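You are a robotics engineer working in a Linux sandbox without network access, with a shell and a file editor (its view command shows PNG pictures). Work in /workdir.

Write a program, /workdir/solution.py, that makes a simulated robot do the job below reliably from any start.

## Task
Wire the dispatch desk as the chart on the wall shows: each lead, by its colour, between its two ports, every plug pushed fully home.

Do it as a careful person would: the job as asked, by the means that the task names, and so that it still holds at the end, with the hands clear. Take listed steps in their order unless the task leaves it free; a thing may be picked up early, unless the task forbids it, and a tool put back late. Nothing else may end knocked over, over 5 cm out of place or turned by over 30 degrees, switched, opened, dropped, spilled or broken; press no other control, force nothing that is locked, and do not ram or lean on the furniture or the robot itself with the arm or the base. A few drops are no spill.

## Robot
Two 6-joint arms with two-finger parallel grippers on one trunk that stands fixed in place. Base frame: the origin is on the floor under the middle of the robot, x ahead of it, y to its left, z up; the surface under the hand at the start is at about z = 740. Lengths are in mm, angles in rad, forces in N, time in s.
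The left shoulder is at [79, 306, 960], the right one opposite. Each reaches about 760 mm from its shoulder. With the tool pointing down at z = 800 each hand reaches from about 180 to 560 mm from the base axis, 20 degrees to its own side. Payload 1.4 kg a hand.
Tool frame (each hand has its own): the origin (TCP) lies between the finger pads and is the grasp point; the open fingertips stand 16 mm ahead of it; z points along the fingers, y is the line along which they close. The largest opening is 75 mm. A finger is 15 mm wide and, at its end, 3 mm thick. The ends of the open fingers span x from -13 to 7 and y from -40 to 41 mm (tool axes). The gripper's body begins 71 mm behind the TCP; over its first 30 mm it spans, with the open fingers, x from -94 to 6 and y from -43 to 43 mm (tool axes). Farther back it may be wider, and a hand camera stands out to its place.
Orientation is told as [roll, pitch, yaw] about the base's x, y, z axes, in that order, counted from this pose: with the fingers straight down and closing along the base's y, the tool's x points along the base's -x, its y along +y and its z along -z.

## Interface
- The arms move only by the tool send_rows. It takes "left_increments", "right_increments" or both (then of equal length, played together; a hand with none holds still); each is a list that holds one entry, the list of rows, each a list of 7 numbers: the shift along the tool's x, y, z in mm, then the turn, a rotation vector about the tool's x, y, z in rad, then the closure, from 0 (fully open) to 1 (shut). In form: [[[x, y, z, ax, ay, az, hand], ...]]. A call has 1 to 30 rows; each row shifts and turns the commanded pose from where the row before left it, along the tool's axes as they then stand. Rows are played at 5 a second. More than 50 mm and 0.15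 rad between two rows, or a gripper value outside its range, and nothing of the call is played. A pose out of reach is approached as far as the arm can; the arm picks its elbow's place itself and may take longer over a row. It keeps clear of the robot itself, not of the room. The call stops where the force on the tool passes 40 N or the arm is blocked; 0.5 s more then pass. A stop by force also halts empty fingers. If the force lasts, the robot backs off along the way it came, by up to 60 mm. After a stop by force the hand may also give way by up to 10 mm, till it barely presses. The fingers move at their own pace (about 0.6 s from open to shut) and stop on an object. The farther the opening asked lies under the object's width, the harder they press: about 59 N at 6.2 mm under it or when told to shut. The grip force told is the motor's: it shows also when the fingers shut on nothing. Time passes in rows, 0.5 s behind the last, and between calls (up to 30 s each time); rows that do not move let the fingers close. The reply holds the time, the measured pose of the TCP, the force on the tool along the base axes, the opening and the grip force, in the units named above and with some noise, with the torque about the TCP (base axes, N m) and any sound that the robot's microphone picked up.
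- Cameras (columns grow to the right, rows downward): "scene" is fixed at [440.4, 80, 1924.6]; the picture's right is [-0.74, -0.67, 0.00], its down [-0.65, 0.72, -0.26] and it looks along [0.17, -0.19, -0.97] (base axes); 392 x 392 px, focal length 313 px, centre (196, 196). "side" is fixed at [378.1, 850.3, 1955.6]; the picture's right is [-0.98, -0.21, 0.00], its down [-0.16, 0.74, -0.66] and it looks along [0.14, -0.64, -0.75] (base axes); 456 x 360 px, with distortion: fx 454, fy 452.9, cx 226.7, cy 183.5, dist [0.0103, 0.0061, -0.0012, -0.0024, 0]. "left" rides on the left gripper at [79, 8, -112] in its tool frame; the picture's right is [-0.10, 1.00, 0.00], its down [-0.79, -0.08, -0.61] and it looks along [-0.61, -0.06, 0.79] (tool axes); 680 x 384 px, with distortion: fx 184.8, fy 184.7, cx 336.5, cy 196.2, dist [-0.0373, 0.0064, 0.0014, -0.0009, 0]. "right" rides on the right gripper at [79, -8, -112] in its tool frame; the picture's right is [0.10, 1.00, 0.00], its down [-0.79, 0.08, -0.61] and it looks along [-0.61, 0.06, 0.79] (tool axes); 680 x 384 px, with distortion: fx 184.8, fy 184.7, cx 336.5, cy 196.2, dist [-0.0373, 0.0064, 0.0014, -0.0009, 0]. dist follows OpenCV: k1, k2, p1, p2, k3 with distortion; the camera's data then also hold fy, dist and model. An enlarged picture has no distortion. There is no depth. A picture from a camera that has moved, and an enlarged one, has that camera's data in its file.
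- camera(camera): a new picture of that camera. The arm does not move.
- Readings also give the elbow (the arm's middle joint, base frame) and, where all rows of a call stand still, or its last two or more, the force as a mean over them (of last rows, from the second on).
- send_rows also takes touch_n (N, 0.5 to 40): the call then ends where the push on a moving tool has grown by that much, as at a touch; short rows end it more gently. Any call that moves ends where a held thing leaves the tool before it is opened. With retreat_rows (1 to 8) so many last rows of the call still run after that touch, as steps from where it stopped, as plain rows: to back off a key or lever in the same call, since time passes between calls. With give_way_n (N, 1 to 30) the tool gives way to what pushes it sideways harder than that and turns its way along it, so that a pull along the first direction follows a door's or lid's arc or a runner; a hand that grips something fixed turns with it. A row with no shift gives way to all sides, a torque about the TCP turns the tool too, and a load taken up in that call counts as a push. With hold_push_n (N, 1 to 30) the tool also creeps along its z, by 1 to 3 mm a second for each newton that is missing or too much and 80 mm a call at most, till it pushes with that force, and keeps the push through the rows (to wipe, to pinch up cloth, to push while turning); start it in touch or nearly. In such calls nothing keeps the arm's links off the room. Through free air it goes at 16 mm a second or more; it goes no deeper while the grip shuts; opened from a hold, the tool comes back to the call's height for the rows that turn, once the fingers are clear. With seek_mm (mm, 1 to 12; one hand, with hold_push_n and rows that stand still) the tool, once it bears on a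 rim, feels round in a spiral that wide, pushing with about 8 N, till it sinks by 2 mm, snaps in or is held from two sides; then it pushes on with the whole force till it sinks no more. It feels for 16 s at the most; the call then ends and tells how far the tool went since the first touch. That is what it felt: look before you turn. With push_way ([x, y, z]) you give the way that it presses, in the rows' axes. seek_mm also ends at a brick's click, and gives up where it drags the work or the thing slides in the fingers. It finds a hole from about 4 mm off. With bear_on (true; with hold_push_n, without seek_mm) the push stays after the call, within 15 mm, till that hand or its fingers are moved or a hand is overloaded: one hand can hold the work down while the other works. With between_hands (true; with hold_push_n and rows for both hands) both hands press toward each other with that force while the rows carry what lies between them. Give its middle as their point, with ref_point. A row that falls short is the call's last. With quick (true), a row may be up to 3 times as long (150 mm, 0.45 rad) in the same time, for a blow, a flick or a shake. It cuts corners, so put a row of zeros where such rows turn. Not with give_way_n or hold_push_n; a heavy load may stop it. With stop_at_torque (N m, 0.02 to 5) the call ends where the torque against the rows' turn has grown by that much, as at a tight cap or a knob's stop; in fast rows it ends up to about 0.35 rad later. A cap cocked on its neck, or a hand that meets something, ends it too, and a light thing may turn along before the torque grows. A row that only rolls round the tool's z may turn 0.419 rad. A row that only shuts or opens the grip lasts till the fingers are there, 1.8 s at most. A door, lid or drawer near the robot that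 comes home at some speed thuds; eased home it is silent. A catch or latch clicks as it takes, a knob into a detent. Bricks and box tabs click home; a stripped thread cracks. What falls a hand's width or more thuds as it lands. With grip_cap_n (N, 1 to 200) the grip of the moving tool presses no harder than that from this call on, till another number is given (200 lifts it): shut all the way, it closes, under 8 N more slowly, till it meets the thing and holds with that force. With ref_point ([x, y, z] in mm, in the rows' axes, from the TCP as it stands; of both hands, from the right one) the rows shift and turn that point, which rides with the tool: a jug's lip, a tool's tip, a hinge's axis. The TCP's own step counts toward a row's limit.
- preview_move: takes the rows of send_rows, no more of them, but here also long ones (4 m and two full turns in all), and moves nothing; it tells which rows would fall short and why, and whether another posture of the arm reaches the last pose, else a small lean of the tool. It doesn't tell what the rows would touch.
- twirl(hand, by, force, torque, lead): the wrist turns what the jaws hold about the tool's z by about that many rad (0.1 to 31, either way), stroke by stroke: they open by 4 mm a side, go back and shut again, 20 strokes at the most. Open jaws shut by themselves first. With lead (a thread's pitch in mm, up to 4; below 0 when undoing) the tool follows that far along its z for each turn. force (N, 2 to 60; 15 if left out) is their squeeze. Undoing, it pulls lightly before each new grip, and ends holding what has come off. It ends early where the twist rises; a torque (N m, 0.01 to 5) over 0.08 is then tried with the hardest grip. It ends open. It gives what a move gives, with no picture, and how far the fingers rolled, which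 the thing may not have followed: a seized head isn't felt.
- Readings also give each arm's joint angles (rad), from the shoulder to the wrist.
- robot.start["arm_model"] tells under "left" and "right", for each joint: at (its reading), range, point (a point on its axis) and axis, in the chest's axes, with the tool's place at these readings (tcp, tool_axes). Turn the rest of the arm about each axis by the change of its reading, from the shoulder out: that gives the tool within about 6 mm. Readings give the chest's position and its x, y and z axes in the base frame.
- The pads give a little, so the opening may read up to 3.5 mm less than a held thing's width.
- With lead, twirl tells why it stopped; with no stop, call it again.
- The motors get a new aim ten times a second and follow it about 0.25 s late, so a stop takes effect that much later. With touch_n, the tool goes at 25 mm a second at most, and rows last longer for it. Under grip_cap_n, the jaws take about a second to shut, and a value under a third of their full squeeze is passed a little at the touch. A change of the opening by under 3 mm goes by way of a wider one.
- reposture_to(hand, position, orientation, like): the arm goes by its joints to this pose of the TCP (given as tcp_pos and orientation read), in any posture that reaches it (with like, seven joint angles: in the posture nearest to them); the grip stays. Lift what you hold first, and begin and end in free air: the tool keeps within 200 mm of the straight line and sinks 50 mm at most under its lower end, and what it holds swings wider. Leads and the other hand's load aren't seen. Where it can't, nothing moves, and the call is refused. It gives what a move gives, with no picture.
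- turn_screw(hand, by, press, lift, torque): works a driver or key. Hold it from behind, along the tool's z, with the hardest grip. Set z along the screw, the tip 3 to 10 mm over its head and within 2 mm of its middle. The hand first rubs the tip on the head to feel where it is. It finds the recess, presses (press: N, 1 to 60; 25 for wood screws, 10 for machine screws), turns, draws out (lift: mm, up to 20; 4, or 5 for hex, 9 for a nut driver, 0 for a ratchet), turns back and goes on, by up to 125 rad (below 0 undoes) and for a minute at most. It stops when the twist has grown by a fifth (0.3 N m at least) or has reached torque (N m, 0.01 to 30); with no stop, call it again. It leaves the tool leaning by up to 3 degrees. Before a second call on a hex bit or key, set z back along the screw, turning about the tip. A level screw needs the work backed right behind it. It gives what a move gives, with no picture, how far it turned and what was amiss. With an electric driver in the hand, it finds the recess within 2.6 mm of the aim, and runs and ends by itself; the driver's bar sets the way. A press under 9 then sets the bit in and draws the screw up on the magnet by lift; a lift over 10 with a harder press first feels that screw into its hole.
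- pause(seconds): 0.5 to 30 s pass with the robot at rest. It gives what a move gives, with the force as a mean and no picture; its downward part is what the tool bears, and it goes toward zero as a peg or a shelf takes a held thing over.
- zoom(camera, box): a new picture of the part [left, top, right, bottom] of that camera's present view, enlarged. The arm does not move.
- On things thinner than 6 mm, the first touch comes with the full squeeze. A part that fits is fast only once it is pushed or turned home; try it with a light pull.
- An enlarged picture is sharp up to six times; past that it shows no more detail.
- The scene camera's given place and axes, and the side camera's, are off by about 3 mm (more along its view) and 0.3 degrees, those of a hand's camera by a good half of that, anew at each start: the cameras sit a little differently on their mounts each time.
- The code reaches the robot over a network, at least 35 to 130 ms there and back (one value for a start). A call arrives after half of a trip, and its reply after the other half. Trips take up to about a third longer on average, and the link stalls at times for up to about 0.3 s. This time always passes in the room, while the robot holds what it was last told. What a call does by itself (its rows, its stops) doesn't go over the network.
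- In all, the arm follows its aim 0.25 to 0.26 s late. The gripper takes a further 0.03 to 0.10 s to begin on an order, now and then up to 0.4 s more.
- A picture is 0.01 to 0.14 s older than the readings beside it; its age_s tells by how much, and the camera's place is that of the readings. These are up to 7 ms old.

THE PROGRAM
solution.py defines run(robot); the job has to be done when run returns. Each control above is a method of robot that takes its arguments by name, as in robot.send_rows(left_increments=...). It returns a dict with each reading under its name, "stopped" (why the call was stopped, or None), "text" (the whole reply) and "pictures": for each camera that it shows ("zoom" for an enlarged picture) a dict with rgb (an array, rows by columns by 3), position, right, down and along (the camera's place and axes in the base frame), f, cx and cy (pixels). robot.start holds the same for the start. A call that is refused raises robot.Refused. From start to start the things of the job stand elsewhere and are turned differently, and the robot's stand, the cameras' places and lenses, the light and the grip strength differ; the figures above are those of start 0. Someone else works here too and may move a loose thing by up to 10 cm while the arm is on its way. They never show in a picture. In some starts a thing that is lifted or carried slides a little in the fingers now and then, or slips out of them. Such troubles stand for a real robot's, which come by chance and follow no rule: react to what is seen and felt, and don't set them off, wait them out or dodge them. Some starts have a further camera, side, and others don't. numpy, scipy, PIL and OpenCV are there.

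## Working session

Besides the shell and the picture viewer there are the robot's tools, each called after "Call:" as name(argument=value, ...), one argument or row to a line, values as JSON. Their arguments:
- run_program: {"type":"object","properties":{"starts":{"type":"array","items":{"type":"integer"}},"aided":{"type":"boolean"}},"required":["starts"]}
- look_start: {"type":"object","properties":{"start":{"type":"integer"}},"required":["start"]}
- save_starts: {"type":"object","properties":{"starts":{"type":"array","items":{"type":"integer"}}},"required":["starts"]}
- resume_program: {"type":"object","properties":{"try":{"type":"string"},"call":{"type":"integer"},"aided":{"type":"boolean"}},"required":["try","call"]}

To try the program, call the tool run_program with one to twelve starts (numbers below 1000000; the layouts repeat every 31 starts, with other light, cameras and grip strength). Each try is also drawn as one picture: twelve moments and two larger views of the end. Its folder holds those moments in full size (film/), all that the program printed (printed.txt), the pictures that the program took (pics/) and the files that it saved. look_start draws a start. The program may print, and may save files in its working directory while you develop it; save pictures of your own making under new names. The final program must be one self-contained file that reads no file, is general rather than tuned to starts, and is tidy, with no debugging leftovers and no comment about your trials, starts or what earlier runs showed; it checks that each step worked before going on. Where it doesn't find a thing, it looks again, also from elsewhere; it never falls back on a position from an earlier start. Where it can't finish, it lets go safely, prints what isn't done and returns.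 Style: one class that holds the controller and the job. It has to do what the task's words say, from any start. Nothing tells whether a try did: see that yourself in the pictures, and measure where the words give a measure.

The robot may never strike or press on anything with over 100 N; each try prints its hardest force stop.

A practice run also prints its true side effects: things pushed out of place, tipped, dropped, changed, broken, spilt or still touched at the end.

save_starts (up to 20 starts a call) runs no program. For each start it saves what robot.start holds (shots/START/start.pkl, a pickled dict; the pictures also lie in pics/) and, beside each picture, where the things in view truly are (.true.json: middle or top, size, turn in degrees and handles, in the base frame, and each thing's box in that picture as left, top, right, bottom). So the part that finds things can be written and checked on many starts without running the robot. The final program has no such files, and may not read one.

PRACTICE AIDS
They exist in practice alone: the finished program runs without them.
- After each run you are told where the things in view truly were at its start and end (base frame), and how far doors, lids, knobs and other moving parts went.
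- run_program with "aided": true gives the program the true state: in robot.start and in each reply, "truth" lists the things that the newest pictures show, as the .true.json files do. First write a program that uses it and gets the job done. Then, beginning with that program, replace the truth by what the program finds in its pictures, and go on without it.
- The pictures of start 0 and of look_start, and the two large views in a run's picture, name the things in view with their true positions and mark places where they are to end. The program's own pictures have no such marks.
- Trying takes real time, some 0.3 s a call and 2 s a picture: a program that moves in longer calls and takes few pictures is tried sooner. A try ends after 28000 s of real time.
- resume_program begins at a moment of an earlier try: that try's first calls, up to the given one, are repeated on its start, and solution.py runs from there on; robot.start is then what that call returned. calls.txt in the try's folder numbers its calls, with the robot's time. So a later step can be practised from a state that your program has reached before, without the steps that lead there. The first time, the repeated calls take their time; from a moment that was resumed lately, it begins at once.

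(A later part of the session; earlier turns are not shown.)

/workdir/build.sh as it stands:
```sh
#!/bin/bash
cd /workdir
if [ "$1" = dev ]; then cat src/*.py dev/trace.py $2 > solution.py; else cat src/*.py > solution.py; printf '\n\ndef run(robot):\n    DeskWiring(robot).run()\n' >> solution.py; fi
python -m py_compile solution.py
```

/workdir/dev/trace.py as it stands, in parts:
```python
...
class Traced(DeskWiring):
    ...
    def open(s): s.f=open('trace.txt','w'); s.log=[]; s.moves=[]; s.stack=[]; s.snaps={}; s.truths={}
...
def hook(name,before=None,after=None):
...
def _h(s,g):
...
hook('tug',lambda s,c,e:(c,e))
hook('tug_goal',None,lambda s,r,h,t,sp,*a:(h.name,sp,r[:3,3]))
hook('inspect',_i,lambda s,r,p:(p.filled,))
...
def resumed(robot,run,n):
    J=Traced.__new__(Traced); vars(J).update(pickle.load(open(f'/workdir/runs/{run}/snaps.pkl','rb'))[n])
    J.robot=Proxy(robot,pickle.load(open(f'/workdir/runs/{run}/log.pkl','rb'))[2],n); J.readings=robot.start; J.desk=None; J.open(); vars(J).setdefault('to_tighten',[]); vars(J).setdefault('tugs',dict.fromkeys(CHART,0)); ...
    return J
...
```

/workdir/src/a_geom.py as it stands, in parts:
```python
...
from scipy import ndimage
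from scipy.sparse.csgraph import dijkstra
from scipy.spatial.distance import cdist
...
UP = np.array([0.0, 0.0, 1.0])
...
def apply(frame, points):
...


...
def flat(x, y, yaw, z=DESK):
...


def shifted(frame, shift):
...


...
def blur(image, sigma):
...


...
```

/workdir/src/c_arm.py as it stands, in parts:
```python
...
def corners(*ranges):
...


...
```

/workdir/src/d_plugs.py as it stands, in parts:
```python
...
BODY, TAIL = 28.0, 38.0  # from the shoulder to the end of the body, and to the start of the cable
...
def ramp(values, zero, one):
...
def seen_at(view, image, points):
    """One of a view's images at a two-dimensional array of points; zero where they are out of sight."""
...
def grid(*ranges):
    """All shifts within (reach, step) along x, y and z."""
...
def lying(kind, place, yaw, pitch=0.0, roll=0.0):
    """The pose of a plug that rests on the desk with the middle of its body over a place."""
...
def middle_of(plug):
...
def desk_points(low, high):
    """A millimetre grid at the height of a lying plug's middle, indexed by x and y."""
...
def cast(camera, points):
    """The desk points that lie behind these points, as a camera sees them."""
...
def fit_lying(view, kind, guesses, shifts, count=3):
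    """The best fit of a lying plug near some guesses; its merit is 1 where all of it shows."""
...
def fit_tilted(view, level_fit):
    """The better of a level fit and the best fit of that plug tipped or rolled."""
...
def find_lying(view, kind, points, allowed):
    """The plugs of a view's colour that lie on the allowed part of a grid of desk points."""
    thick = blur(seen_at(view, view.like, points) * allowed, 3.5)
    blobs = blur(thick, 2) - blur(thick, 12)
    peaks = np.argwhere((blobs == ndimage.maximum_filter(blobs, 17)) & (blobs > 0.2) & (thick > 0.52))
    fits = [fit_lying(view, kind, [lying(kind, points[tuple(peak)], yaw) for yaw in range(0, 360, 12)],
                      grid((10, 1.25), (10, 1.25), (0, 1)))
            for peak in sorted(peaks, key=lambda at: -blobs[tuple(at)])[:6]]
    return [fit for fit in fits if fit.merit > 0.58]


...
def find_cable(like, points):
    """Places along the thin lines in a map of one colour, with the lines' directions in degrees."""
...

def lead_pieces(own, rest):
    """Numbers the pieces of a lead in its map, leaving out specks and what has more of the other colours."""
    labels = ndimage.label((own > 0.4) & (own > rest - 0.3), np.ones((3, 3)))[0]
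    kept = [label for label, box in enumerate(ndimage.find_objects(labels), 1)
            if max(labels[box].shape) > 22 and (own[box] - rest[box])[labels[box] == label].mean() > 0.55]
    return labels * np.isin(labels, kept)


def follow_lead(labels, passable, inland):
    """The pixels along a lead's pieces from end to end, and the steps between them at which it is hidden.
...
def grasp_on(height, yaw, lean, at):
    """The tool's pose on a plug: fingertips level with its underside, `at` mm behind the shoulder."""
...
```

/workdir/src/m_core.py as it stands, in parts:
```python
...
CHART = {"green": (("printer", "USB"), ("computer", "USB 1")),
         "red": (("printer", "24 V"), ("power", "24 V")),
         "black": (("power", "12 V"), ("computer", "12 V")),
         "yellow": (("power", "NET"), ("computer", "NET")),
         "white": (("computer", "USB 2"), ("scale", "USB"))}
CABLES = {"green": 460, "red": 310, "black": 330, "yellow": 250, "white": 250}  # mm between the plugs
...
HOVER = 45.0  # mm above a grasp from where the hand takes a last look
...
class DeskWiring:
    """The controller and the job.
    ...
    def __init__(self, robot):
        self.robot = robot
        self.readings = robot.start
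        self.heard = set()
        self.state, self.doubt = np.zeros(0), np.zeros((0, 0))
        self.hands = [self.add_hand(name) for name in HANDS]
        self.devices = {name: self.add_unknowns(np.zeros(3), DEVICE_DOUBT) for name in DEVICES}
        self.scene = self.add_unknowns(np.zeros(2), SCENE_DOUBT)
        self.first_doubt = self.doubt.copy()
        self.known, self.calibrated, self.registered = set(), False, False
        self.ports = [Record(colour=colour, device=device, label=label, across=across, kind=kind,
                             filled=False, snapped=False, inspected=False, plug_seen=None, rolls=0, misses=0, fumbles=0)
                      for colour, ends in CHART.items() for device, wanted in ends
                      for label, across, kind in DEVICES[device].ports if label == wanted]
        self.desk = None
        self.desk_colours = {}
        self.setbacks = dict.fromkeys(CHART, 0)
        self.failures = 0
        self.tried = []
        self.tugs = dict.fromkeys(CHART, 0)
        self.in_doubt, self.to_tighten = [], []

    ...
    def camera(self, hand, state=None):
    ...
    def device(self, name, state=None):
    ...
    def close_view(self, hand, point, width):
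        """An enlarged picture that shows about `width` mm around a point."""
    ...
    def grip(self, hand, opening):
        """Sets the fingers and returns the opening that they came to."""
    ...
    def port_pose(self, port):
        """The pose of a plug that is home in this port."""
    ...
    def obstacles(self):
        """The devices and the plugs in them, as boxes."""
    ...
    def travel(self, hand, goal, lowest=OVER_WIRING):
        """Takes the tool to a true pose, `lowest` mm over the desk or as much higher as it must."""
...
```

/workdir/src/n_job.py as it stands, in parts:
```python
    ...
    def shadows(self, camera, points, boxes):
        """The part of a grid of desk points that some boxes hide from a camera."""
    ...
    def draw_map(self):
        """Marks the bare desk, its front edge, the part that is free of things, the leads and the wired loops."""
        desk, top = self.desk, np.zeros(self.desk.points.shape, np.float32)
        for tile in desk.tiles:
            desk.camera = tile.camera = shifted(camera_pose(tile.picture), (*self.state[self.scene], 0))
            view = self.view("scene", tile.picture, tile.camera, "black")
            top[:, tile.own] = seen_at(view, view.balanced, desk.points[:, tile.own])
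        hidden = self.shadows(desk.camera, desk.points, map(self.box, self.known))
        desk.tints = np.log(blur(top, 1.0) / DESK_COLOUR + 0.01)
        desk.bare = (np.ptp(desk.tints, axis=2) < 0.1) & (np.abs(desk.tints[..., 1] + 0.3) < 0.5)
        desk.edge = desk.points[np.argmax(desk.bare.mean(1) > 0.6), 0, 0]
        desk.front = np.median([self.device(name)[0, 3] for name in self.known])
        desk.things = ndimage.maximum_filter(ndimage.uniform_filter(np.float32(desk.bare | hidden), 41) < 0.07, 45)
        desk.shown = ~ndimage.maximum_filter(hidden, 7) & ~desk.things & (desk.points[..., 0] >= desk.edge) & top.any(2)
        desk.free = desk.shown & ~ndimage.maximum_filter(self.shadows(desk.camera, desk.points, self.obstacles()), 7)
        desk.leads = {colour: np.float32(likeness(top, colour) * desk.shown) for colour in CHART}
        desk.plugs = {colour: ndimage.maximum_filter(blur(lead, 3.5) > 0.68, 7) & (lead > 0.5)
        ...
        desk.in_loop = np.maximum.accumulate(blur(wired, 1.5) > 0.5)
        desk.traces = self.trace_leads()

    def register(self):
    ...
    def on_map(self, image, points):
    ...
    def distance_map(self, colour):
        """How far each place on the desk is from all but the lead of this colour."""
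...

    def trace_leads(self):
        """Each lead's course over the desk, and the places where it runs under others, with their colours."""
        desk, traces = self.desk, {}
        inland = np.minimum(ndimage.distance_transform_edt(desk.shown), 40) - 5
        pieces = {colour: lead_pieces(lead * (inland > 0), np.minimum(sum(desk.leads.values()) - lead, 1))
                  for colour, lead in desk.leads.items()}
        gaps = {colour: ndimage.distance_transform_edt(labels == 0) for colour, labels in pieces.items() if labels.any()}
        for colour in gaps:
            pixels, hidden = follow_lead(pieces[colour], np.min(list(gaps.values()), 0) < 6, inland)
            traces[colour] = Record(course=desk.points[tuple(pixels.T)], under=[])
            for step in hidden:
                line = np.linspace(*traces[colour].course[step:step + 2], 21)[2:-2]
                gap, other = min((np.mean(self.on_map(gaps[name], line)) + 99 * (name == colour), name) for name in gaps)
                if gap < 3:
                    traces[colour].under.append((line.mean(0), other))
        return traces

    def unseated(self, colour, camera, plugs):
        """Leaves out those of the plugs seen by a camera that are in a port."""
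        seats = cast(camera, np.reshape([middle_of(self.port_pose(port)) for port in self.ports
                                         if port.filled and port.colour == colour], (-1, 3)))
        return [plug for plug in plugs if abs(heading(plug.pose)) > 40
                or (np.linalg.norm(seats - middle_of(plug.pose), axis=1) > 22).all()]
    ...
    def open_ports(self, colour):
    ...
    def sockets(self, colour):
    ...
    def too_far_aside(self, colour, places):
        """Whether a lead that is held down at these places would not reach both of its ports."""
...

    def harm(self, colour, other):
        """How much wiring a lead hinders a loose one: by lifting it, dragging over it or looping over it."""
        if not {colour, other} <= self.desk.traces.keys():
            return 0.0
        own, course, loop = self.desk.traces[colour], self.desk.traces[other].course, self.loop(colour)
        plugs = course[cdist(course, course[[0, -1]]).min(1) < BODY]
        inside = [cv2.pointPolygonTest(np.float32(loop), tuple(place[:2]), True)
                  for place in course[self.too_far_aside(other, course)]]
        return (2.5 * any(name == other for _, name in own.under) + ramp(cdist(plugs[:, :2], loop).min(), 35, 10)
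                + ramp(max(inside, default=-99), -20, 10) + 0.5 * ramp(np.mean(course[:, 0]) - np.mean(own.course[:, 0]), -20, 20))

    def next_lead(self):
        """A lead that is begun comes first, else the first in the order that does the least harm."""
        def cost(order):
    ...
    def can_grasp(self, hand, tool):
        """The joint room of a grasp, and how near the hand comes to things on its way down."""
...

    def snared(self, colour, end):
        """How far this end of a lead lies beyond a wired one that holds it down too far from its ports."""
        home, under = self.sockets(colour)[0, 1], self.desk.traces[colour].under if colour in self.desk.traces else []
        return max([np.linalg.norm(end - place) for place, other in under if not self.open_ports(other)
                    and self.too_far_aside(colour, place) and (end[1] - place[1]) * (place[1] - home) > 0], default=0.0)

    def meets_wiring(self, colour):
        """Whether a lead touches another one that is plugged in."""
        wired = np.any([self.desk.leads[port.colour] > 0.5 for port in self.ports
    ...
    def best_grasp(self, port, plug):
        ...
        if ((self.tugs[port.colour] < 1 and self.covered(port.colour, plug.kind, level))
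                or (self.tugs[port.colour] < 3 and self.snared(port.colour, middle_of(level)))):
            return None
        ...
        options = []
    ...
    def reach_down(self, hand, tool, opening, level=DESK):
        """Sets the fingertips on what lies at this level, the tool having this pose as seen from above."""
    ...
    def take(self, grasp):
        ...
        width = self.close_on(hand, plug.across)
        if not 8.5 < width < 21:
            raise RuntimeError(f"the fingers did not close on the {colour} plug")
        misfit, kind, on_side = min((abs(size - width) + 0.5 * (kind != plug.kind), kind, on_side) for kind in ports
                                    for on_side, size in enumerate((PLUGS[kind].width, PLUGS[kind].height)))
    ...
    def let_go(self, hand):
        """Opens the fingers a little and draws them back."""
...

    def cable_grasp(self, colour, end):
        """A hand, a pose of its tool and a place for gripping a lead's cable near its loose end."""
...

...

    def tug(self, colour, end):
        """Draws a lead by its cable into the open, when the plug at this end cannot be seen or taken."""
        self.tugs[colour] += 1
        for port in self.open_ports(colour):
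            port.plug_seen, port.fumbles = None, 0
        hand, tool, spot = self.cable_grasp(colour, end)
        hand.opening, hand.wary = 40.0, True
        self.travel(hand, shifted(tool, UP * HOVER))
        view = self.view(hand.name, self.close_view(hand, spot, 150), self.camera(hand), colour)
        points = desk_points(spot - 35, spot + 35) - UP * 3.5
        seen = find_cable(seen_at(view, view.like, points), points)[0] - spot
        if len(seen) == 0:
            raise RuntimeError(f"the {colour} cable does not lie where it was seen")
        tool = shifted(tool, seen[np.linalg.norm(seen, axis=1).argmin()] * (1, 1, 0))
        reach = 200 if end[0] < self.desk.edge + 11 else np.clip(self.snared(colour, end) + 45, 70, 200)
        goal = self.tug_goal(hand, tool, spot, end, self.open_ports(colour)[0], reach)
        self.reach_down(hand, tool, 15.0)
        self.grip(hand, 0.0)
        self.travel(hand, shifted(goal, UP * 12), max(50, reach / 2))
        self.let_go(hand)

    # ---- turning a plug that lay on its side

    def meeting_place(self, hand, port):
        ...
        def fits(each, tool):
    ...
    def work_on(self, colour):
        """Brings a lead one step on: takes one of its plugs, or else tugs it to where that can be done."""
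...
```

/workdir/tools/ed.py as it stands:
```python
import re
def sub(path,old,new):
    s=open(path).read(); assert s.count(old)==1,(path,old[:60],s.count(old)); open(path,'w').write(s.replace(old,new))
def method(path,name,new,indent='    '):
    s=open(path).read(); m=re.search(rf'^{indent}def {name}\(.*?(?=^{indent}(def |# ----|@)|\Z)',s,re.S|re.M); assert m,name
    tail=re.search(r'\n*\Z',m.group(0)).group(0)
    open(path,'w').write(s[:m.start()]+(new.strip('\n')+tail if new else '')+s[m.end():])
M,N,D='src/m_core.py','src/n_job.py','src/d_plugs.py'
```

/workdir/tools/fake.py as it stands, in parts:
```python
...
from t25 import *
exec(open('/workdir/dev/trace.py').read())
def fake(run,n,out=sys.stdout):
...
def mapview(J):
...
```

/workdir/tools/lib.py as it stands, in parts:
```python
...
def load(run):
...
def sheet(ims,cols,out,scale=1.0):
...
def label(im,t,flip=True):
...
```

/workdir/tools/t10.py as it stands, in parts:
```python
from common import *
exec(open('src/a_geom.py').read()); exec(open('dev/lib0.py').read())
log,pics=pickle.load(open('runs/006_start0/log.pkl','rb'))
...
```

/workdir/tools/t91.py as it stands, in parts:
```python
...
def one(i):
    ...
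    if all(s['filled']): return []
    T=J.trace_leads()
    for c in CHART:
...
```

View /workdir/view/a.png

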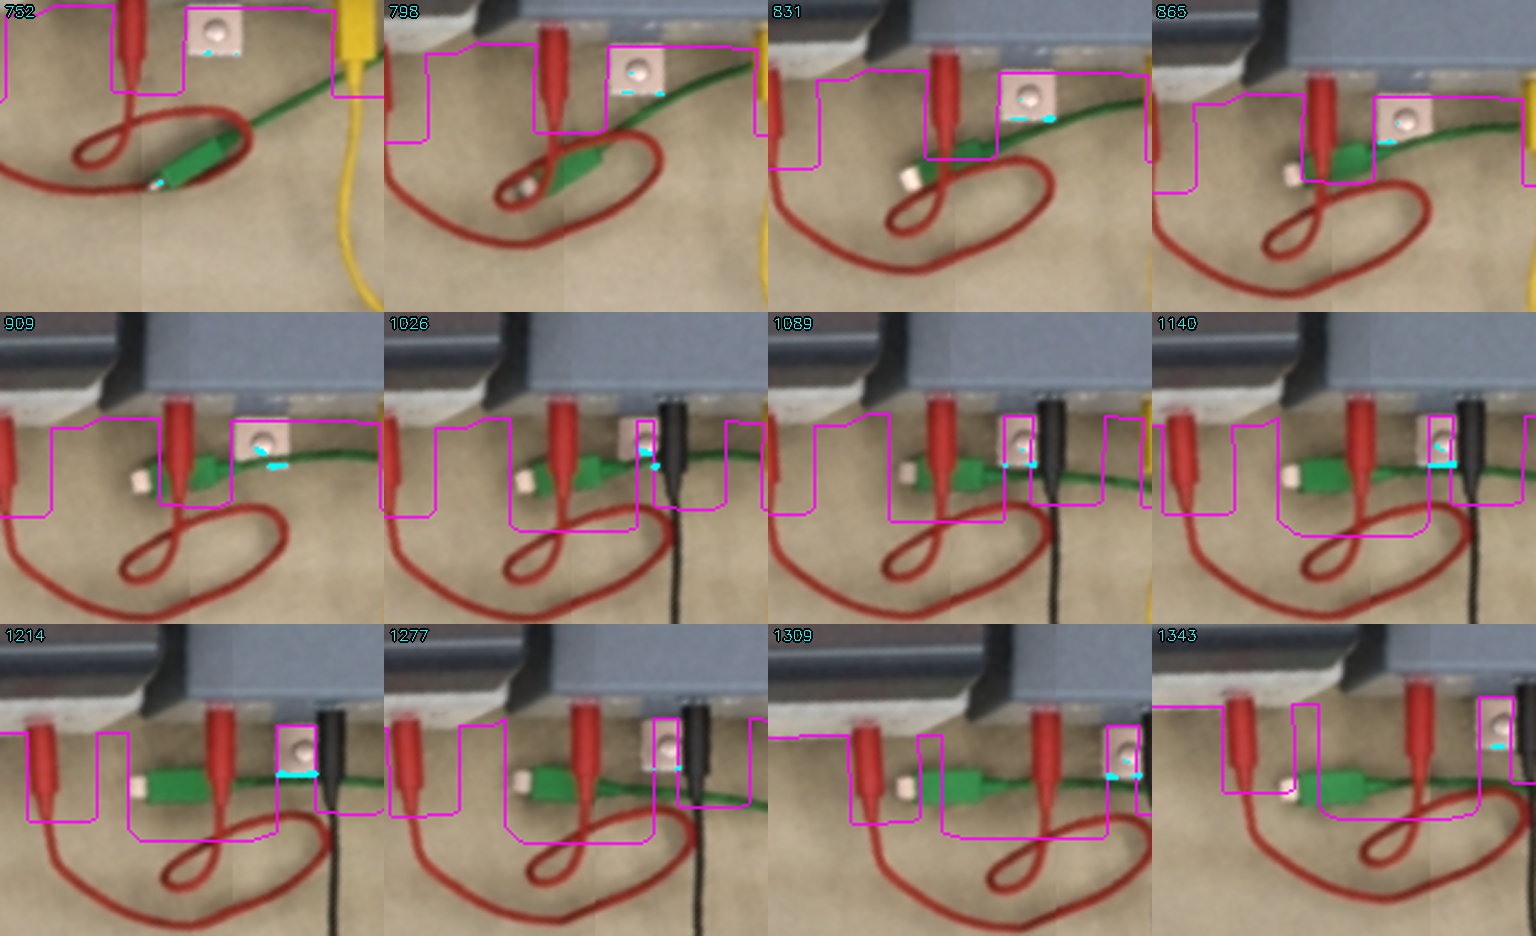

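```bash
cd /workdir && cat > tools/t93.py <<'EOF'
from fake import *
import pickle
from multiprocessing import Pool
def one(run):
    out=[]; log,moves,st=load(run); ns=[e['n'] for e in log if e['name']=='scene']
    import fake as F; F.load=lambda r:(log,moves,st)
    for n in ns[::3]:
        J,e=F.fake(run,n,open('/dev/null','w')); d=J.desk
        hidden = J.shadows(d.camera, d.points, map(J.box, J.known)); u=ndimage.uniform_filter(np.float32(d.bare | hidden), 41)
        lab,k=ndimage.label(u<0.07); th=[(int((lab==i).sum()),float(u[lab==i].min()),d.points[lab==i].mean(0)[:2]-J.device('computer')[:2,3]) for i in range(1,k+1)]
        peaks_=[]
        for c in CHART:
            if len(J.open_ports(c))!=1: continue
            kind=J.open_ports(c)[0].kind
            T=[t['centre'] for ee in log if n<=ee['n']<n+3 for t in ee['truth'] or [] if t['name']==c+' plug' and t['centre'][2]<770]
            for tile in d.tiles:
                view=J.view('scene',tile.picture,tile.camera,c); points=d.points[:,tile.wide]; allowed=d.free[:,tile.wide]
                thick = blur(seen_at(view, view.like, points) * allowed, 3.5); blobs = blur(thick, 2) - blur(thick, 12)
                peaks = np.argwhere((blobs == ndimage.maximum_filter(blobs, 17)) & (blobs > 0.2) & (thick > 0.52))
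                for peak in sorted(peaks, key=lambda at: -blobs[tuple(at)])[:6]:
                    f=fit_lying(view, kind, [lying(kind, points[tuple(peak)], yaw) for yaw in range(0, 360, 12)],grid((10, 1.25), (10, 1.25), (0, 1))); g=fit_tilted(view,f) if f.merit<0.8 else f
                    if not J.unseated(c,d.camera,[f]): continue
                    peaks_.append((c,kind,points[tuple(peak)][:2],blobs[tuple(peak)],thick[tuple(peak)],f.merit,g.merit,min([np.linalg.norm(t[:2]-points[tuple(peak)][:2]) for t in T],default=999)))
        out.append((run,n+2,th,peaks_))
    return out
if __name__=='__main__':
    runs=[d[5:] for p in ('028','030','031') for d in sorted(glob.glob(f'runs/{p}_start*'))]
    with Pool(2) as P: R=sum(P.map(one,runs,1),[])
    pickle.dump(R,open('view/peaks.pkl','wb'))
EOF
time OMP_NUM_THREADS=1 python tools/t93.py; python tools/lag.py 031_start33000 470 530
```

```text
470 r travel 1 [ 420. -246.  791.] lag [-4. -1. -5.] 1.0 [-3.5, -0.1, -1.8] 1.9 []
471 r travel 1 [ 422. -245.  809.] lag [-3. -1. -5.] 0.7 [-0.6, -0.8, -1.3] 1.9 []
472 r travel 1 [ 422. -245.  828.] lag [-3. -1. -5.] 0.6 [-0.2, 0.8, -1.3] 1.9 []
473 r travel 1 [ 423. -224.  831.] lag [-2. -2. -2.] 0.6 [-1.1, -0.5, -0.9] 1.9 []
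474 r travel 1 [ 427. -206.  830.] lag [ 1. -7. -3.] 1.4 [-3.5, -4.0, -1.1] 2.0 []
475 r travel 1 [ 430. -190.  829.] lag [  4. -15.  -4.] 3.0 [-2.0, -4.1, -2.0] 1.9 []
476 r travel 2 [ 429. -194.  828.] lag [-1. -4. -2.] 1.0 [-3.3, -1.5, 0.1] 2.0 []
477 r grip 4 [ 431. -196.  827.] lag [ 2. -6. -3.] 1.3 [1.1, -1.9, -1.0] 19.9 []
478 r let_go 5 [ 426. -202.  867.] lag [-2. -0. -5.] 0.7 [-0.7, 0.0, -0.7] 20.0 []
479 r travel 17 [ 246. -476. 1001.] lag [0. 1. 0.] 0.2 [-1.0, 0.4, -1.6] 20.0 []
483 r travel 19 [ 424. -201.  808.] lag [ 1. -1.  1.] 0.2 [0.1, 0.6, 1.0] 40.0 []
485 r steer 4 [ 427. -204.  785.] lag [-3. -1. -1.] 0.5 [-1.5, -0.1, 1.3] 15.0 []
486 r steer 4 [ 431. -204.  775.] lag [-3.  0. -1.] 0.7 [-2.6, -0.8, 0.9] 15.0 []
487 r steer 4 [ 435. -204.  770.] lag [1. 1. 1.] 0.4 [0.9, -0.4, 0.5] 15.0 []
488 r steer 3 [ 433. -205.  766.] lag [3. 0. 1.] 0.6 [0.3, 0.5, -0.4] 15.0 []
489 r steer 3 [ 430. -205.  762.] lag [ 1. -0.  1.] 0.4 [0.6, 0.9, 0.3] 15.0 []
490 r steer 3 [ 429. -204.  760.] lag [-1. -0.  2.] 0.3 [-1.8, 0.0, 2.9] 14.9 []
491 r steer 3 [ 429. -204.  760.] lag [-3. -0.  5.] 0.8 [-2.3, -0.7, 5.1] 14.9 []
492 r descend 2 [ 429. -205.  760.] lag [-1. -0.  2.] 0.3 [-0.4, 0.0, 3.5] 14.9 []
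493 r grip 4 [ 429. -204.  760.] lag [-1. -0.  2.] 0.5 [-0.8, -0.7, 2.7] 0.7 []
494 r travel 1 [ 429. -203.  775.] lag [ 0.  1. -5.] 0.1 [-1.7, -1.0, -0.6] 0.7 []
495 r travel 1 [ 433. -204.  790.] lag [  4.   0. -10.] 0.3 [6.6, 0.0, -6.7] 0.7 []
496 r travel 1 [ 431. -203.  801.] lag [  2.   2. -19.] 0.5 [4.0, 1.3, -10.3] 0.7 []
497 r travel 2 [ 429. -201.  796.] lag [-2.  1. -6.] 0.4 [3.3, 0.6, -4.4] 0.7 []
498 r grip 4 [ 428. -203.  795.] lag [-3. -0. -6.] 0.7 [-0.1, 0.0, -1.1] 19.7 []
499 r let_go 5 [ 418. -204.  835.] lag [-2. -2. -5.] 0.7 [0.2, -0.2, -2.5] 19.7 []
500 r travel 18 [ 245. -477. 1000.] lag [-1.  0. -0.] 0.6 [0.3, -0.1, -0.1] 19.7 []
504 r travel 21 [ 430. -189.  805.] lag [ 1. -0.  3.] 0.3 [-0.3, 0.4, 0.2] 39.7 []
506 r steer 4 [ 423. -186.  784.] lag [1. 0. 2.] 0.3 [0.4, -0.5, 1.4] 14.6 []
507 r steer 4 [ 422. -186.  771.] lag [-0.  1.  1.] 0.2 [-2.0, -1.1, 1.4] 14.6 []
508 r steer 4 [ 423. -187.  765.] lag [0. 0. 2.] 0.2 [0.4, 0.3, 0.6] 14.6 []
509 r steer 3 [ 423. -186.  762.] lag [0. 1. 2.] 0.2 [0.4, -0.3, 1.6] 14.6 []
510 r steer 3 [ 423. -187.  760.] lag [1. 1. 3.] 0.1 [0.2, 0.3, 2.0] 14.6 []
511 r steer 3 [ 423. -187.  759.] lag [1. 0. 6.] 0.2 [-0.1, -0.2, 4.1] 14.6 []
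512 r descend 2 [ 423. -187.  760.] lag [1. 0. 3.] 0.1 [0.3, 0.3, 2.8] 14.6 []
513 r grip 4 [ 423. -187.  760.] lag [0. 0. 3.] 0.3 [-1.8, -0.3, 2.7] 2.0 []
514 r travel 1 [ 421. -188.  775.] lag [-1. -1. -3.] 0.7 [1.0, 0.9, -2.0] 1.6 []
515 r travel 1 [ 421. -188.  793.] lag [-2. -1. -5.] 0.8 [0.0, 0.4, -0.8] 1.6 []
516 r travel 1 [ 421. -188.  811.] lag [-2. -1. -6.] 0.9 [-1.1, 0.6, 0.1] 1.6 []
517 r travel 1 [ 419. -164.  815.] lag [-0. -1. -1.] 0.4 [-1.1, -1.3, 0.5] 1.6 []
518 r travel 1 [ 418. -145.  816.] lag [ 1. -5. -1.] 0.6 [-2.1, -2.7, -0.2] 1.6 []
519 r travel 1 [ 414. -119.  816.] lag [ 1. -3. -1.] 0.8 [-3.9, -1.4, -0.2] 1.6 []
520 r travel 1 [411. -95. 818.] lag [ 1. -1.  0.] 0.8 [-3.5, -1.5, -0.5] 1.6 []
521 r travel 1 [407. -71. 818.] lag [ 0. -1. -0.] 0.4 [-2.8, -1.9, 1.0] 1.6 []
522 r travel 1 [403. -47. 818.] lag [-0. -1. -0.] 0.4 [-3.9, -3.1, -0.8] 1.6 []
523 r travel 1 [400. -25. 818.] lag [ 0. -2. -1.] 0.4 [-4.2, -2.8, 0.3] 1.6 []
524 r travel 1 [401. -24. 796.] lag [ 0. -1.  1.] 0.4 [1.2, -0.7, 1.3] 1.6 []
525 r travel 1 [401. -24. 772.] lag [ 1. -1.  1.] 0.3 [2.3, 1.1, 0.9] 1.6 []
526 r travel 1 [401. -24. 772.] lag [ 1. -1.  1.] 0.3 [0.0, 0.6, -0.1] 1.6 []
527 r grip 4 [400. -24. 771.] lag [-0. -1. -1.] 0.2 [0.6, -0.3, -0.9] 19.6 []
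528 r let_go 5 [398. -25. 811.] lag [-2. -2. -6.] 0.5 [-0.3, -1.8, -0.7] 19.6 []
529 r travel 25 [ 244. -478.  999.] lag [-1. -0. -1.] 0.2 [-0.5, 0.1, -0.8] 19.6 []
real	5m55.007s
user	11m30.229s
sys	0m7.548s
```

```bash
cd /workdir && cat > tools/t94.py <<'EOF'
import pickle,numpy as np
np.set_printoptions(precision=2,suppress=True,linewidth=200)
R=pickle.load(open('view/peaks.pkl','rb'))
print('false things'); F={}
B={}
for run,n,th,pk in R:
    for a,m,p in th:
        if -260<p[1]<380 and -255<p[0]<0: F.setdefault(run,[]).append((n,a,round(m,3)))
        if -420<p[1]<-280 and p[0]>-40: B.setdefault(run,[]).append((a,m))
for k,v in F.items(): print(k,v[:6],len(v),min(x[2] for x in v))
print('box',sorted((min(a for a,m in v),round(max(m for a,m in v),3)) for v in B.values()),len(B))
P=[(run,n,*p) for run,n,th,pk in R for p in pk]
real=np.array([p[5:9] for p in P if p[9]<24]); ph=[p for p in P if p[9]>=24]
print(len(real),np.percentile(real,[0,1,3,10,50],axis=0))
best={}
for p in P:
    if p[9]<24: k=p[:3]; best[k]=max(best.get(k,p),p,key=lambda q:q[7])
for p in best.values():
    if p[7]<0.68: print('REAL',p[0][4:],p[1],p[2],np.array(p[5:9]))
print(len(ph)); seen={}
for p in ph:
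    if p[7]>0.58 or (p[5]>0.47 and p[8]>0.6): seen.setdefault((p[0],p[2]),[]).append((p[1],p[4].tolist(),np.array(p[5:9])))
for k,v in seen.items(): print('PH',k,len(v),sorted(v,key=lambda x:-x[2][2])[:2],max(x[2][0] for x in v))
EOF
python tools/t94.py
```

```text
false things
030_start27015 [(306, 110, 0.025)] 1 0.025
031_start33000 [(1026, 25, 0.058), (1036, 11, 0.061), (1058, 24, 0.053), (1089, 3, 0.066), (1112, 28, 0.047), (1140, 124, 0.016)] 12 0.007
box [(1, 0.07), (2, 0.067), (3, 0.065), (3, 0.066), (4, 0.061), (4, 0.062), (11, 0.046), (14, 0.04), (15, 0.037), (15, 0.037), (16, 0.033), (24, 0.027), (24, 0.027), (33, 0.021), (42, 0.019), (55, 0.014), (58, 0.01), (65, 0.01), (113, 0.001), (136, 0.0), (151, 0.0), (159, 0.0), (171, 0.0), (187, 0.0), (284, 0.0), (370, 0.0), (452, 0.0), (1379, 0.0), (1535, 0.0), (1626, 0.0), (1726, 0.0), (1758, 0.0), (1974, 0.0), (2196, 0.0), (2297, 0.0), (2472, 0.0)] 36
592 [[0.25 0.52 0.29 0.29]
 [0.4  0.61 0.48 0.51]
 [0.43 0.72 0.53 0.62]
 [0.48 0.8  0.74 0.77]
 [0.56 0.96 0.91 0.92]]
REAL start18006 753 green [0.41 0.62 0.48 0.48]
REAL start18006 790 green [0.56 0.88 0.68 0.97]
REAL start18006 848 green [0.55 0.85 0.58 0.99]
REAL start20008 362 green [0.46 0.73 0.66 0.98]
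REAL start10029 494 red [0.4  0.61 0.51 0.51]
REAL start10029 513 red [0.4  0.61 0.5  0.5 ]
REAL start10029 531 red [0.4  0.61 0.51 0.51]
REAL start4003 1021 white [0.6  0.88 0.55 0.55]
REAL start4003 1076 white [0.54 0.91 0.67 0.67]
REAL start4003 1085 white [0.48 0.89 0.66 0.8 ]
REAL start4003 1575 white [0.6  0.97 0.55 0.84]
REAL start4003 1583 white [0.6  0.97 0.55 0.84]
REAL start33000 752 green [0.53 0.85 0.52 0.76]
REAL start33000 760 green [0.55 0.87 0.52 0.84]
REAL start33000 798 green [0.57 0.82 0.31 0.31]
REAL start33000 831 green [0.36 0.52 0.58 0.76]
495
PH ('028_start14002', 'black') 2 [(186, [536.0, -65.0], array([0.31, 0.53, 0.68, 0.68])), (186, [495.0, -64.0], array([0.33, 0.52, 0.67, 0.67]))] 0.32532715797424316
PH ('028_start16004', 'green') 1 [(352, [327.0, -93.0], array([0.36, 0.58, 0.58, 0.58]))] 0.3561602830886841
PH ('028_start17005', 'black') 3 [(238, [500.0, 252.0], array([0.39, 0.74, 0.66, 0.66])), (238, [368.0, -57.0], array([0.3 , 0.59, 0.62, 0.93]))] 0.4708370566368103
PH ('028_start18006', 'black') 2 [(236, [337.0, 55.0], array([0.32, 0.53, 0.64, 0.64])), (236, [335.0, 13.0], array([0.41, 0.67, 0.59, 0.59]))] 0.41364699602127075
PH ('028_start19007', 'black') 4 [(216, [544.0, 100.0], array([0.47, 0.86, 0.63, 0.63])), (253, [544.0, 100.0], array([0.47, 0.86, 0.62, 0.62]))] 0.49752122163772583
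PH ('028_start19007', 'white') 1 [(867, [397.0, -130.0], array([0.33, 0.6 , 0.62, 0.81]))] 0.3304385244846344
PH ('028_start22010', 'black') 1 [(393, [594.0, 102.0], array([0.42, 0.66, 0.64, 0.64]))] 0.41726818680763245
PH ('028_start23011', 'yellow') 1 [(81, [368.0, -77.0], array([0.38, 0.65, 0.59, 0.59]))] 0.3846704959869385
PH ('030_start10029', 'black') 1 [(304, [397.0, -21.0], array([0.32, 0.54, 0.61, 0.61]))] 0.3174757957458496
PH ('030_start10029', 'red') 1 [(604, [324.0, 24.0], array([0.41, 0.64, 0.98, 0.98]))] 0.4086694121360779
PH ('030_start10029', 'white') 2 [(1023, [530.0, 237.0], array([0.42, 0.68, 0.63, 0.63])), (997, [531.0, 237.0], array([0.41, 0.68, 0.62, 0.62]))] 0.41671067476272583
PH ('030_start19007', 'black') 4 [(238, [545.0, 98.0], array([0.51, 0.86, 0.63, 0.63])), (238, [543.0, 99.0], array([0.49, 0.85, 0.63, 0.63]))] 0.5090487599372864
PH ('030_start19007', 'white') 2 [(355, [429.0, -203.0], array([0.38, 0.72, 0.6 , 0.6 ])), (355, [414.0, -169.0], array([0.46, 0.76, 0.58, 0.76]))] 0.45626527070999146
PH ('030_start25013', 'black') 1 [(471, [549.0, 96.0], array([0.45, 0.76, 0.6 , 0.6 ]))] 0.45043349266052246
PH ('030_start26014', 'white') 1 [(711, [246.0, -60.0], array([0.56, 0.97, 0.86, 0.86]))] 0.5608609914779663
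PH ('030_start27015', 'yellow') 2 [(340, [421.0, -100.0], array([0.39, 0.65, 0.62, 0.62])), (362, [409.0, -104.0], array([0.35, 0.61, 0.61, 0.61]))] 0.3909926116466522
PH ('030_start4003', 'black') 1 [(224, [545.0, 100.0], array([0.48, 0.83, 0.59, 0.59]))] 0.47644421458244324
PH ('030_start4003', 'white') 16 [(602, [459.0, -223.0], array([0.61, 0.98, 0.81, 0.81])), (602, [459.0, -225.0], array([0.54, 0.98, 0.78, 0.78]))] 0.6091291904449463
PH ('030_start6020', 'black') 3 [(240, [325.0, 1.0], array([0.43, 0.71, 0.66, 0.71])), (240, [326.0, -11.0], array([0.43, 0.72, 0.63, 0.63]))] 0.4289412498474121
PH ('031_start29981', 'black') 2 [(75, [536.0, 100.0], array([0.5 , 0.82, 0.66, 0.66])), (75, [574.0, 100.0], array([0.49, 0.88, 0.63, 0.63]))] 0.4964464604854584
PH ('031_start31004', 'black') 1 [(75, [538.0, -59.0], array([0.33, 0.52, 0.68, 0.68]))] 0.3268122673034668
PH ('031_start31998', 'black') 1 [(603, [482.0, 99.0], array([0.48, 0.87, 0.68, 0.68]))] 0.4782874584197998
PH ('031_start33000', 'green') 13 [(1411, [417.0, -193.0], array([0.45, 0.8 , 0.63, 0.63])), (865, [421.0, -188.0], array([0.44, 0.77, 0.62, 0.62]))] 0.4531579613685608
PH ('031_start34002', 'black') 2 [(594, [550.0, 156.0], array([0.5 , 0.8 , 0.61, 0.61])), (621, [550.0, 156.0], array([0.5 , 0.8 , 0.59, 0.59]))] 0.4968198835849762
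PH ('031_start35008', 'yellow') 1 [(78, [366.0, -68.0], array([0.34, 0.57, 0.58, 0.58]))] 0.3367886543273926
PH ('031_start36005', 'black') 1 [(102, [502.0, 100.0], array([0.5 , 0.83, 0.59, 0.59]))] 0.502314031124115
PH ('031_start37010', 'black') 1 [(185, [529.0, 94.0], array([0.53, 0.86, 0.61, 0.61]))] 0.5253937244415283
PH ('031_start39020', 'black') 4 [(236, [550.0, -2.0], array([0.32, 0.52, 0.69, 0.69])), (199, [550.0, -2.0], array([0.32, 0.52, 0.65, 0.65]))] 0.4055221676826477
```

```bash
cd /workdir && sed -n 1,25p src/a_geom.py && python - <<'EOF'
exec(open('tools/ed.py').read())
sub('src/a_geom.py',"import dijkstra","import dijkstra, minimum_spanning_tree")
sub(D,'''    fits = [fit_lying(view, kind, [lying(kind, points[tuple(peak)], yaw) for yaw in range(0, 360, 12)],
                      grid((10, 1.25), (10, 1.25), (0, 1)))
            for peak in sorted(peaks, key=lambda at: -blobs[tuple(at)])[:6]]
''','''    fits = []
    for peak in sorted(map(tuple, peaks), key=lambda at: -blobs[at])[:6]:
        fit = fit_lying(view, kind, [lying(kind, points[peak], yaw) for yaw in range(0, 360, 12)],
                        grid((10, 1.25), (10, 1.25), (0, 1)))
        fits.append(fit_tilted(view, fit) if blobs[peak] > 0.5 and fit.merit < 0.75 else fit)
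''')
sub(D,'''def lead_pieces(own, rest):''','''def along_cable(spots, start):
    """How far some places on a cable are from a start, by way of the cable and across its gaps."""
    places = np.vstack([start, spots])[:, :2]
    steps = cdist(places, places) + 0.01
    links = (steps < 8) | (minimum_spanning_tree(steps).toarray() > 0)
    return dijkstra(steps * links, directed=False, indices=0)[1:]


def lead_pieces(own, rest):''')
sub(N,'''        desk.things = ndimage.maximum_filter(ndimage.uniform_filter(np.float32(desk.bare | hidden), 41) < 0.07, 45)
''','''        desk.things = ndimage.maximum_filter(ndimage.uniform_filter(np.float32(desk.bare | taken), 41) < 0.07, 45)
''')
sub(N,'''        desk.tints = np.log(''','''        taken = self.shadows(desk.camera, desk.points, self.obstacles())
        desk.tints = np.log(''')
sub(N,"~ndimage.maximum_filter(self.shadows(desk.camera, desk.points, self.obstacles()), 7)","~ndimage.maximum_filter(taken, 7)")
sub(N,"        desk.traces = self.trace_leads()\n","        self.trace_leads()\n")
method(N,'trace_leads','''
    def trace_leads(self):
        """Follows each lead over the desk, and notes where it runs under others.

        Where a third lead has come to hide a crossing, that is taken to be as it was.
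        """
        desk, earlier = self.desk, self.crossings
        inland = np.minimum(ndimage.distance_transform_edt(desk.shown), 40) - 5
        pieces = {colour: lead_pieces(lead * (inland > 0), np.minimum(sum(desk.leads.values()) - lead, 1))
                  for colour, lead in desk.leads.items()}
        gaps = {colour: ndimage.distance_transform_edt(labels == 0) for colour, labels in pieces.items() if labels.any()}
        desk.courses, self.crossings = {}, []
        for colour in gaps:
            pixels, hidden = follow_lead(pieces[colour], np.min(list(gaps.values()), 0) < 6, inland)
            desk.courses[colour] = desk.points[tuple(pixels.T)]
            for step in hidden:
                line = np.linspace(*desk.courses[colour][step:step + 2], 21)[2:-2]
                off = {name: np.mean(self.on_map(gaps[name], line)) for name in gaps if name != colour}
                known = [old.upper for old in earlier if old.lower == colour and cdist([old.place], line).min() < 8]
                self.crossings += [Record(lower=colour, upper=name, place=line.mean(0)) for name in off
                                   if off[name] <= (8 if name in known else min(3, *off.values()))]
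''')
method(N,'harm','''
    def harm(self, colour, other):
        """How much wiring a lead hinders a loose one: by lifting it, looping over it or dragging over it."""
        if not {colour, other} <= self.desk.courses.keys():
            return 0.0
        course, loop = self.desk.courses[other], self.loop(colour)
        plugs = course[cdist(course, course[[0, -1]]).min(1) < BODY]
        inside = [cv2.pointPolygonTest(np.float32(loop), tuple(place[:2]), True)
                  for place in course[self.too_far_aside(other, course)]]
        return (2.5 * any((each.lower, each.upper) == (colour, other) for each in self.crossings)
                + ramp(cdist(plugs[:, :2], loop).min(), 35, 10) + ramp(max(inside, default=-99), -20, 10)
                + 0.5 * ramp(np.mean(course[:, 0]) - np.mean(self.desk.courses[colour][:, 0]), -20, 20))
''')
method(N,'snared','''
    def snared(self, colour, end):
        """How far this end of a lead lies beyond a wired one that holds it down too far from its ports."""
        home = self.sockets(colour)[0, 1]
        places = [each.place for each in self.crossings if each.lower == colour and not self.open_ports(each.upper)]
        return max([np.linalg.norm(end - place) for place in places if self.too_far_aside(colour, place)
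                    and (end[1] - place[1]) * (place[1] - home) > 0], default=0.0)
''')
sub(M,"        self.desk_colours = {}\n","        self.desk_colours = {}\n        self.crossings = []\n")
sub(N,"self.tugs[port.colour] < 3 and","self.tugs[port.colour] < 2 and")
method(N,'cable_grasp','''
    def anchors(self, colour):
        """Where a lead's cable leaves those of its plugs that are in."""
        return np.reshape([apply(self.port_pose(port), (-TAIL - 10, 0, 0)) for port in self.ports
                           if port.filled and port.colour == colour], (-1, 3))

    def cable_grasp(self, colour, end):
        """How to grip a lead's cable near a loose end, and how much of it then lies on either side."""
        spots, directions = (found[::3] for found in find_cable(self.desk.leads[colour], self.desk.points))
        trails, slack = along_cable(spots, end), np.full(len(spots), np.inf)
        for anchor in cast(self.desk.camera, self.anchors(colour)):
            slack = np.minimum(along_cable(spots, anchor), CABLES[colour] + 20 - trails)
        berth = self.on_map(self.distance_map(colour), spots)
        costs = (np.abs(trails - 45 - 12 * (self.setbacks[colour] % 3)) + 70 * self.on_map(self.desk.in_loop, spots)
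                 + 4 * np.maximum(0, self.snared(colour, end) + 20 - trails)
                 + 8 * np.maximum(0, 16 - berth) + 60 * np.maximum(0, 9 - berth))
        for index, lean, hand, yaw in product(np.argsort(costs)[::2], (0, 20, -20), self.hands, (0, 180)):
            if slack[index] > 72:
                tool = flat(*spots[index, :2], directions[index] + yaw) @ grasp_on(0, 0, lean, 0)
                room, space = self.can_grasp(hand, tool)
                if room > 0.2 and space > 12:
                    return Record(hand=hand, tool=tool, spot=spots[index], trail=trails[index], slack=slack[index])
        raise RuntimeError(f"the {colour} lead is out of reach")
''')
method(N,'tug_goal','''
    def tug_goal(self, colour, end, grasp, reach):
        """Where to take a gripped cable so that its loose end trails at least `reach` mm, and into the open."""
        spot = grasp.spot
        goals = corners(self.desk.front - np.arange(90, 220, 20), spot[1] + np.arange(-180, 181, 20), spot[2])
        lengths = np.linalg.norm(end - goals, axis=1) + 1
        drawn = lengths - grasp.trail
        ends = end + (goals - end) * np.maximum(0, drawn / lengths)[:, None]
        costs = (np.maximum(reach - drawn, (drawn - reach) / 2) + 0.5 * (np.linalg.norm(goals - spot, axis=1) - drawn)
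                 + 3 * np.maximum(0, 35 - self.on_map(self.distance_map(colour), ends))
                 + 40 * self.on_map(self.desk.in_loop, ends)
                 + 8 * np.maximum(0, cdist(goals, self.anchors(colour)) - 0.88 * grasp.slack).sum(1))
        for goal in goals[np.argsort(costs)]:
            if self.can_grasp(grasp.hand, shifted(grasp.tool, goal - spot))[1] > 12:
                return shifted(grasp.tool, goal - spot)
        return grasp.tool
''')
method(N,'tug','''
    def tug(self, colour, end):
        """Draws a lead by its cable into the open, when the plug at this end cannot be seen or taken."""
        self.tugs[colour] += 1
        for port in self.open_ports(colour):
            port.plug_seen, port.fumbles = None, 0
        grasp = self.cable_grasp(colour, end)
        hand = grasp.hand
        hand.opening, hand.wary = 40.0, True
        self.travel(hand, shifted(grasp.tool, UP * HOVER))
        view = self.view(hand.name, self.close_view(hand, grasp.spot, 150), self.camera(hand), colour)
        points = desk_points(grasp.spot - 35, grasp.spot + 35) - UP * 3.5
        seen = find_cable(seen_at(view, view.like, points), points)[0] - grasp.spot
        if len(seen) == 0:
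            raise RuntimeError(f"the {colour} cable does not lie where it was seen")
        grasp.tool = shifted(grasp.tool, seen[np.linalg.norm(seen, axis=1).argmin()] * (1, 1, 0))
        reach = 200 if end[0] < self.desk.edge + 11 else np.clip(self.snared(colour, end) + 45, 70, 200)
        goal = self.tug_goal(colour, end, grasp, reach)
        self.reach_down(hand, grasp.tool, 15.0)
        self.grip(hand, 0.0)
        self.travel(hand, shifted(goal, UP * 12), max(50, reach / 2))
        self.let_go(hand)
''')
sub(N,'''        if not 8.5 < width < 21:
''','''        if not 8.5 < width < 21:
            grasp.phantom = True
''')
sub('dev/trace.py',"hook('tug_goal',None,lambda s,r,h,t,sp,*a:(h.name,sp,r[:3,3]))","hook('tug_goal',None,lambda s,r,c,e,g,reach:(g.hand.name,g.spot,r[:3,3],round(g.trail),g.slack,reach))")
sub('dev/trace.py',"vars(J).setdefault('to_tighten',[]);","vars(J).setdefault('to_tighten',[]); vars(J).setdefault('crossings',[]);")
EOF
./build.sh dev
cat > tools/t88.py <<'EOF'
# replay work_on decisions at all logged tugs
from fake import *
import fake as F, re
from fake import _h
ims=[]
class Done(Exception): pass
def decide(run,n,c):
    J,e=fake(run,n-2,open('/dev/null','w')); im=mapview(J); o=J.desk.points[0,0,:2]; px=lambda p:tuple(int(v) for v in (p[:2]-o)[::-1])
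    def tug(c,end):
        t=time.time(); s=J.snared(c,end); g=J.cable_grasp(c,end); goal=J.tug_goal(c,end,g,np.clip(s+45,70,200)); print(run,n,c,'TUG',end[:2],round(s),g.hand.name,round(g.trail),np.round(g.slack),round(time.time()-t,1))
        cv2.circle(im,px(end),9,(255,0,0),2); cv2.arrowedLine(im,px(g.spot),px(g.spot+goal[:3,3]-g.tool[:3,3]),(0,0,255),2)
    def handle(g): print(run,n,_h(J,g)); tug(c,middle_of(g.plug))
    J.tug=tug; J.handle=handle; J.search_by_hand=lambda c:[]
    try: DeskWiring.work_on(J,c)
    except RuntimeError as x: print(run,n,x)
    ims.append(label(im[20:340,150:850],f"{run} {n} {c}"))
for a in sys.argv[1:]:
    run,n,c=a.split(':')
    for k in n.split(','): decide(run,int(k),c)
sheet(ims,3,'view/a.png',0.75)
EOF
python tools/t88.py 030_start19007:554:red 030_start4003:284:white 030_start10029:778:white 030_start6020:712:green 031_start33000:358:white 031_start33000:457,482,752,798,831,909,1309:green; grep -h " tug " runs/0{28,30,31}_*/trace.txt | wc -l
```

```text
"""Wires the dispatch desk: finds each plug, carries it to its port and pushes it home."""

import re
from functools import lru_cache
from itertools import combinations, permutations, product
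from types import SimpleNamespace as Record

import cv2
import numpy as np
from scipy import ndimage
from scipy.sparse.csgraph import dijkstra
from scipy.spatial.distance import cdist
from scipy.spatial.transform import Rotation

DESK = 740.0
HANDS = ("left", "right")
UP = np.array([0.0, 0.0, 1.0])
TOOL_DOWN = np.diag([-1.0, 1.0, -1.0])


# ------------------------------------------------------------------------------ poses and cameras

def pose(rotation=None, place=(0, 0, 0)):
    """A rigid pose as a 4 x 4 matrix."""
    result = np.eye(4)
030_start19007 554 red TUG [ 458.6 -163.7] 92 right 134 187.0 0.1
030_start4003 284 white TUG [ 398.8 -171.6] 0 right 149 inf 0.1
030_start10029 778 white TUG [387.2  89.2] 276 right 166 inf 0.2
030_start6020 712 green TUG [ 349.3 -266.8] 41 right 61 409.0 0.1
031_start33000 358 white TUG [ 413. -198.] 0 right 70 87.0 0.1
031_start33000 457 ('green', 'printer', ('right', 20, 0, 19.0, 0), 6.0, 'CROWDED', 170, array([443.,  38.]), 119)
031_start33000 457 green TUG [442.7  37.6] 0 right 381 inf 0.3
031_start33000 482 ('green', 'printer', ('right', 20, 0, 19.0, 0), 6.0, 'CROWDED', 166, array([443.,  38.]), 118)
031_start33000 482 green TUG [442.8  38.5] 0 right 468 inf 0.3
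031_start33000 752 ('green', 'printer', ('left', 20, 180, 7, 0), 6.0, '', 187, array([443.,  41.]), 124)
031_start33000 752 green TUG [442.6  40.5] 0 right 323 76.0 0.2
031_start33000 798 green TUG [ 404. -152.] 0 right 57 99.0 0.1
031_start33000 831 green TUG [ 398. -165.] 0 right 55 125.0 0.1
031_start33000 909 ('green', 'printer', ('right', 46.0, 180, 7, 0), 10.0, '', 248, array([ 451., -183.]), -163)
031_start33000 909 green TUG [ 451.2 -182.8] 0 right 66 76.0 0.1
031_start33000 1309 ('green', 'printer', ('right', 20, 0, 19.0, -14), 10.0, '', 267, array([485., 105.]), 92)
031_start33000 1309 green TUG [485.1 104.7] 0 right 284 196.0 0.2
47
```

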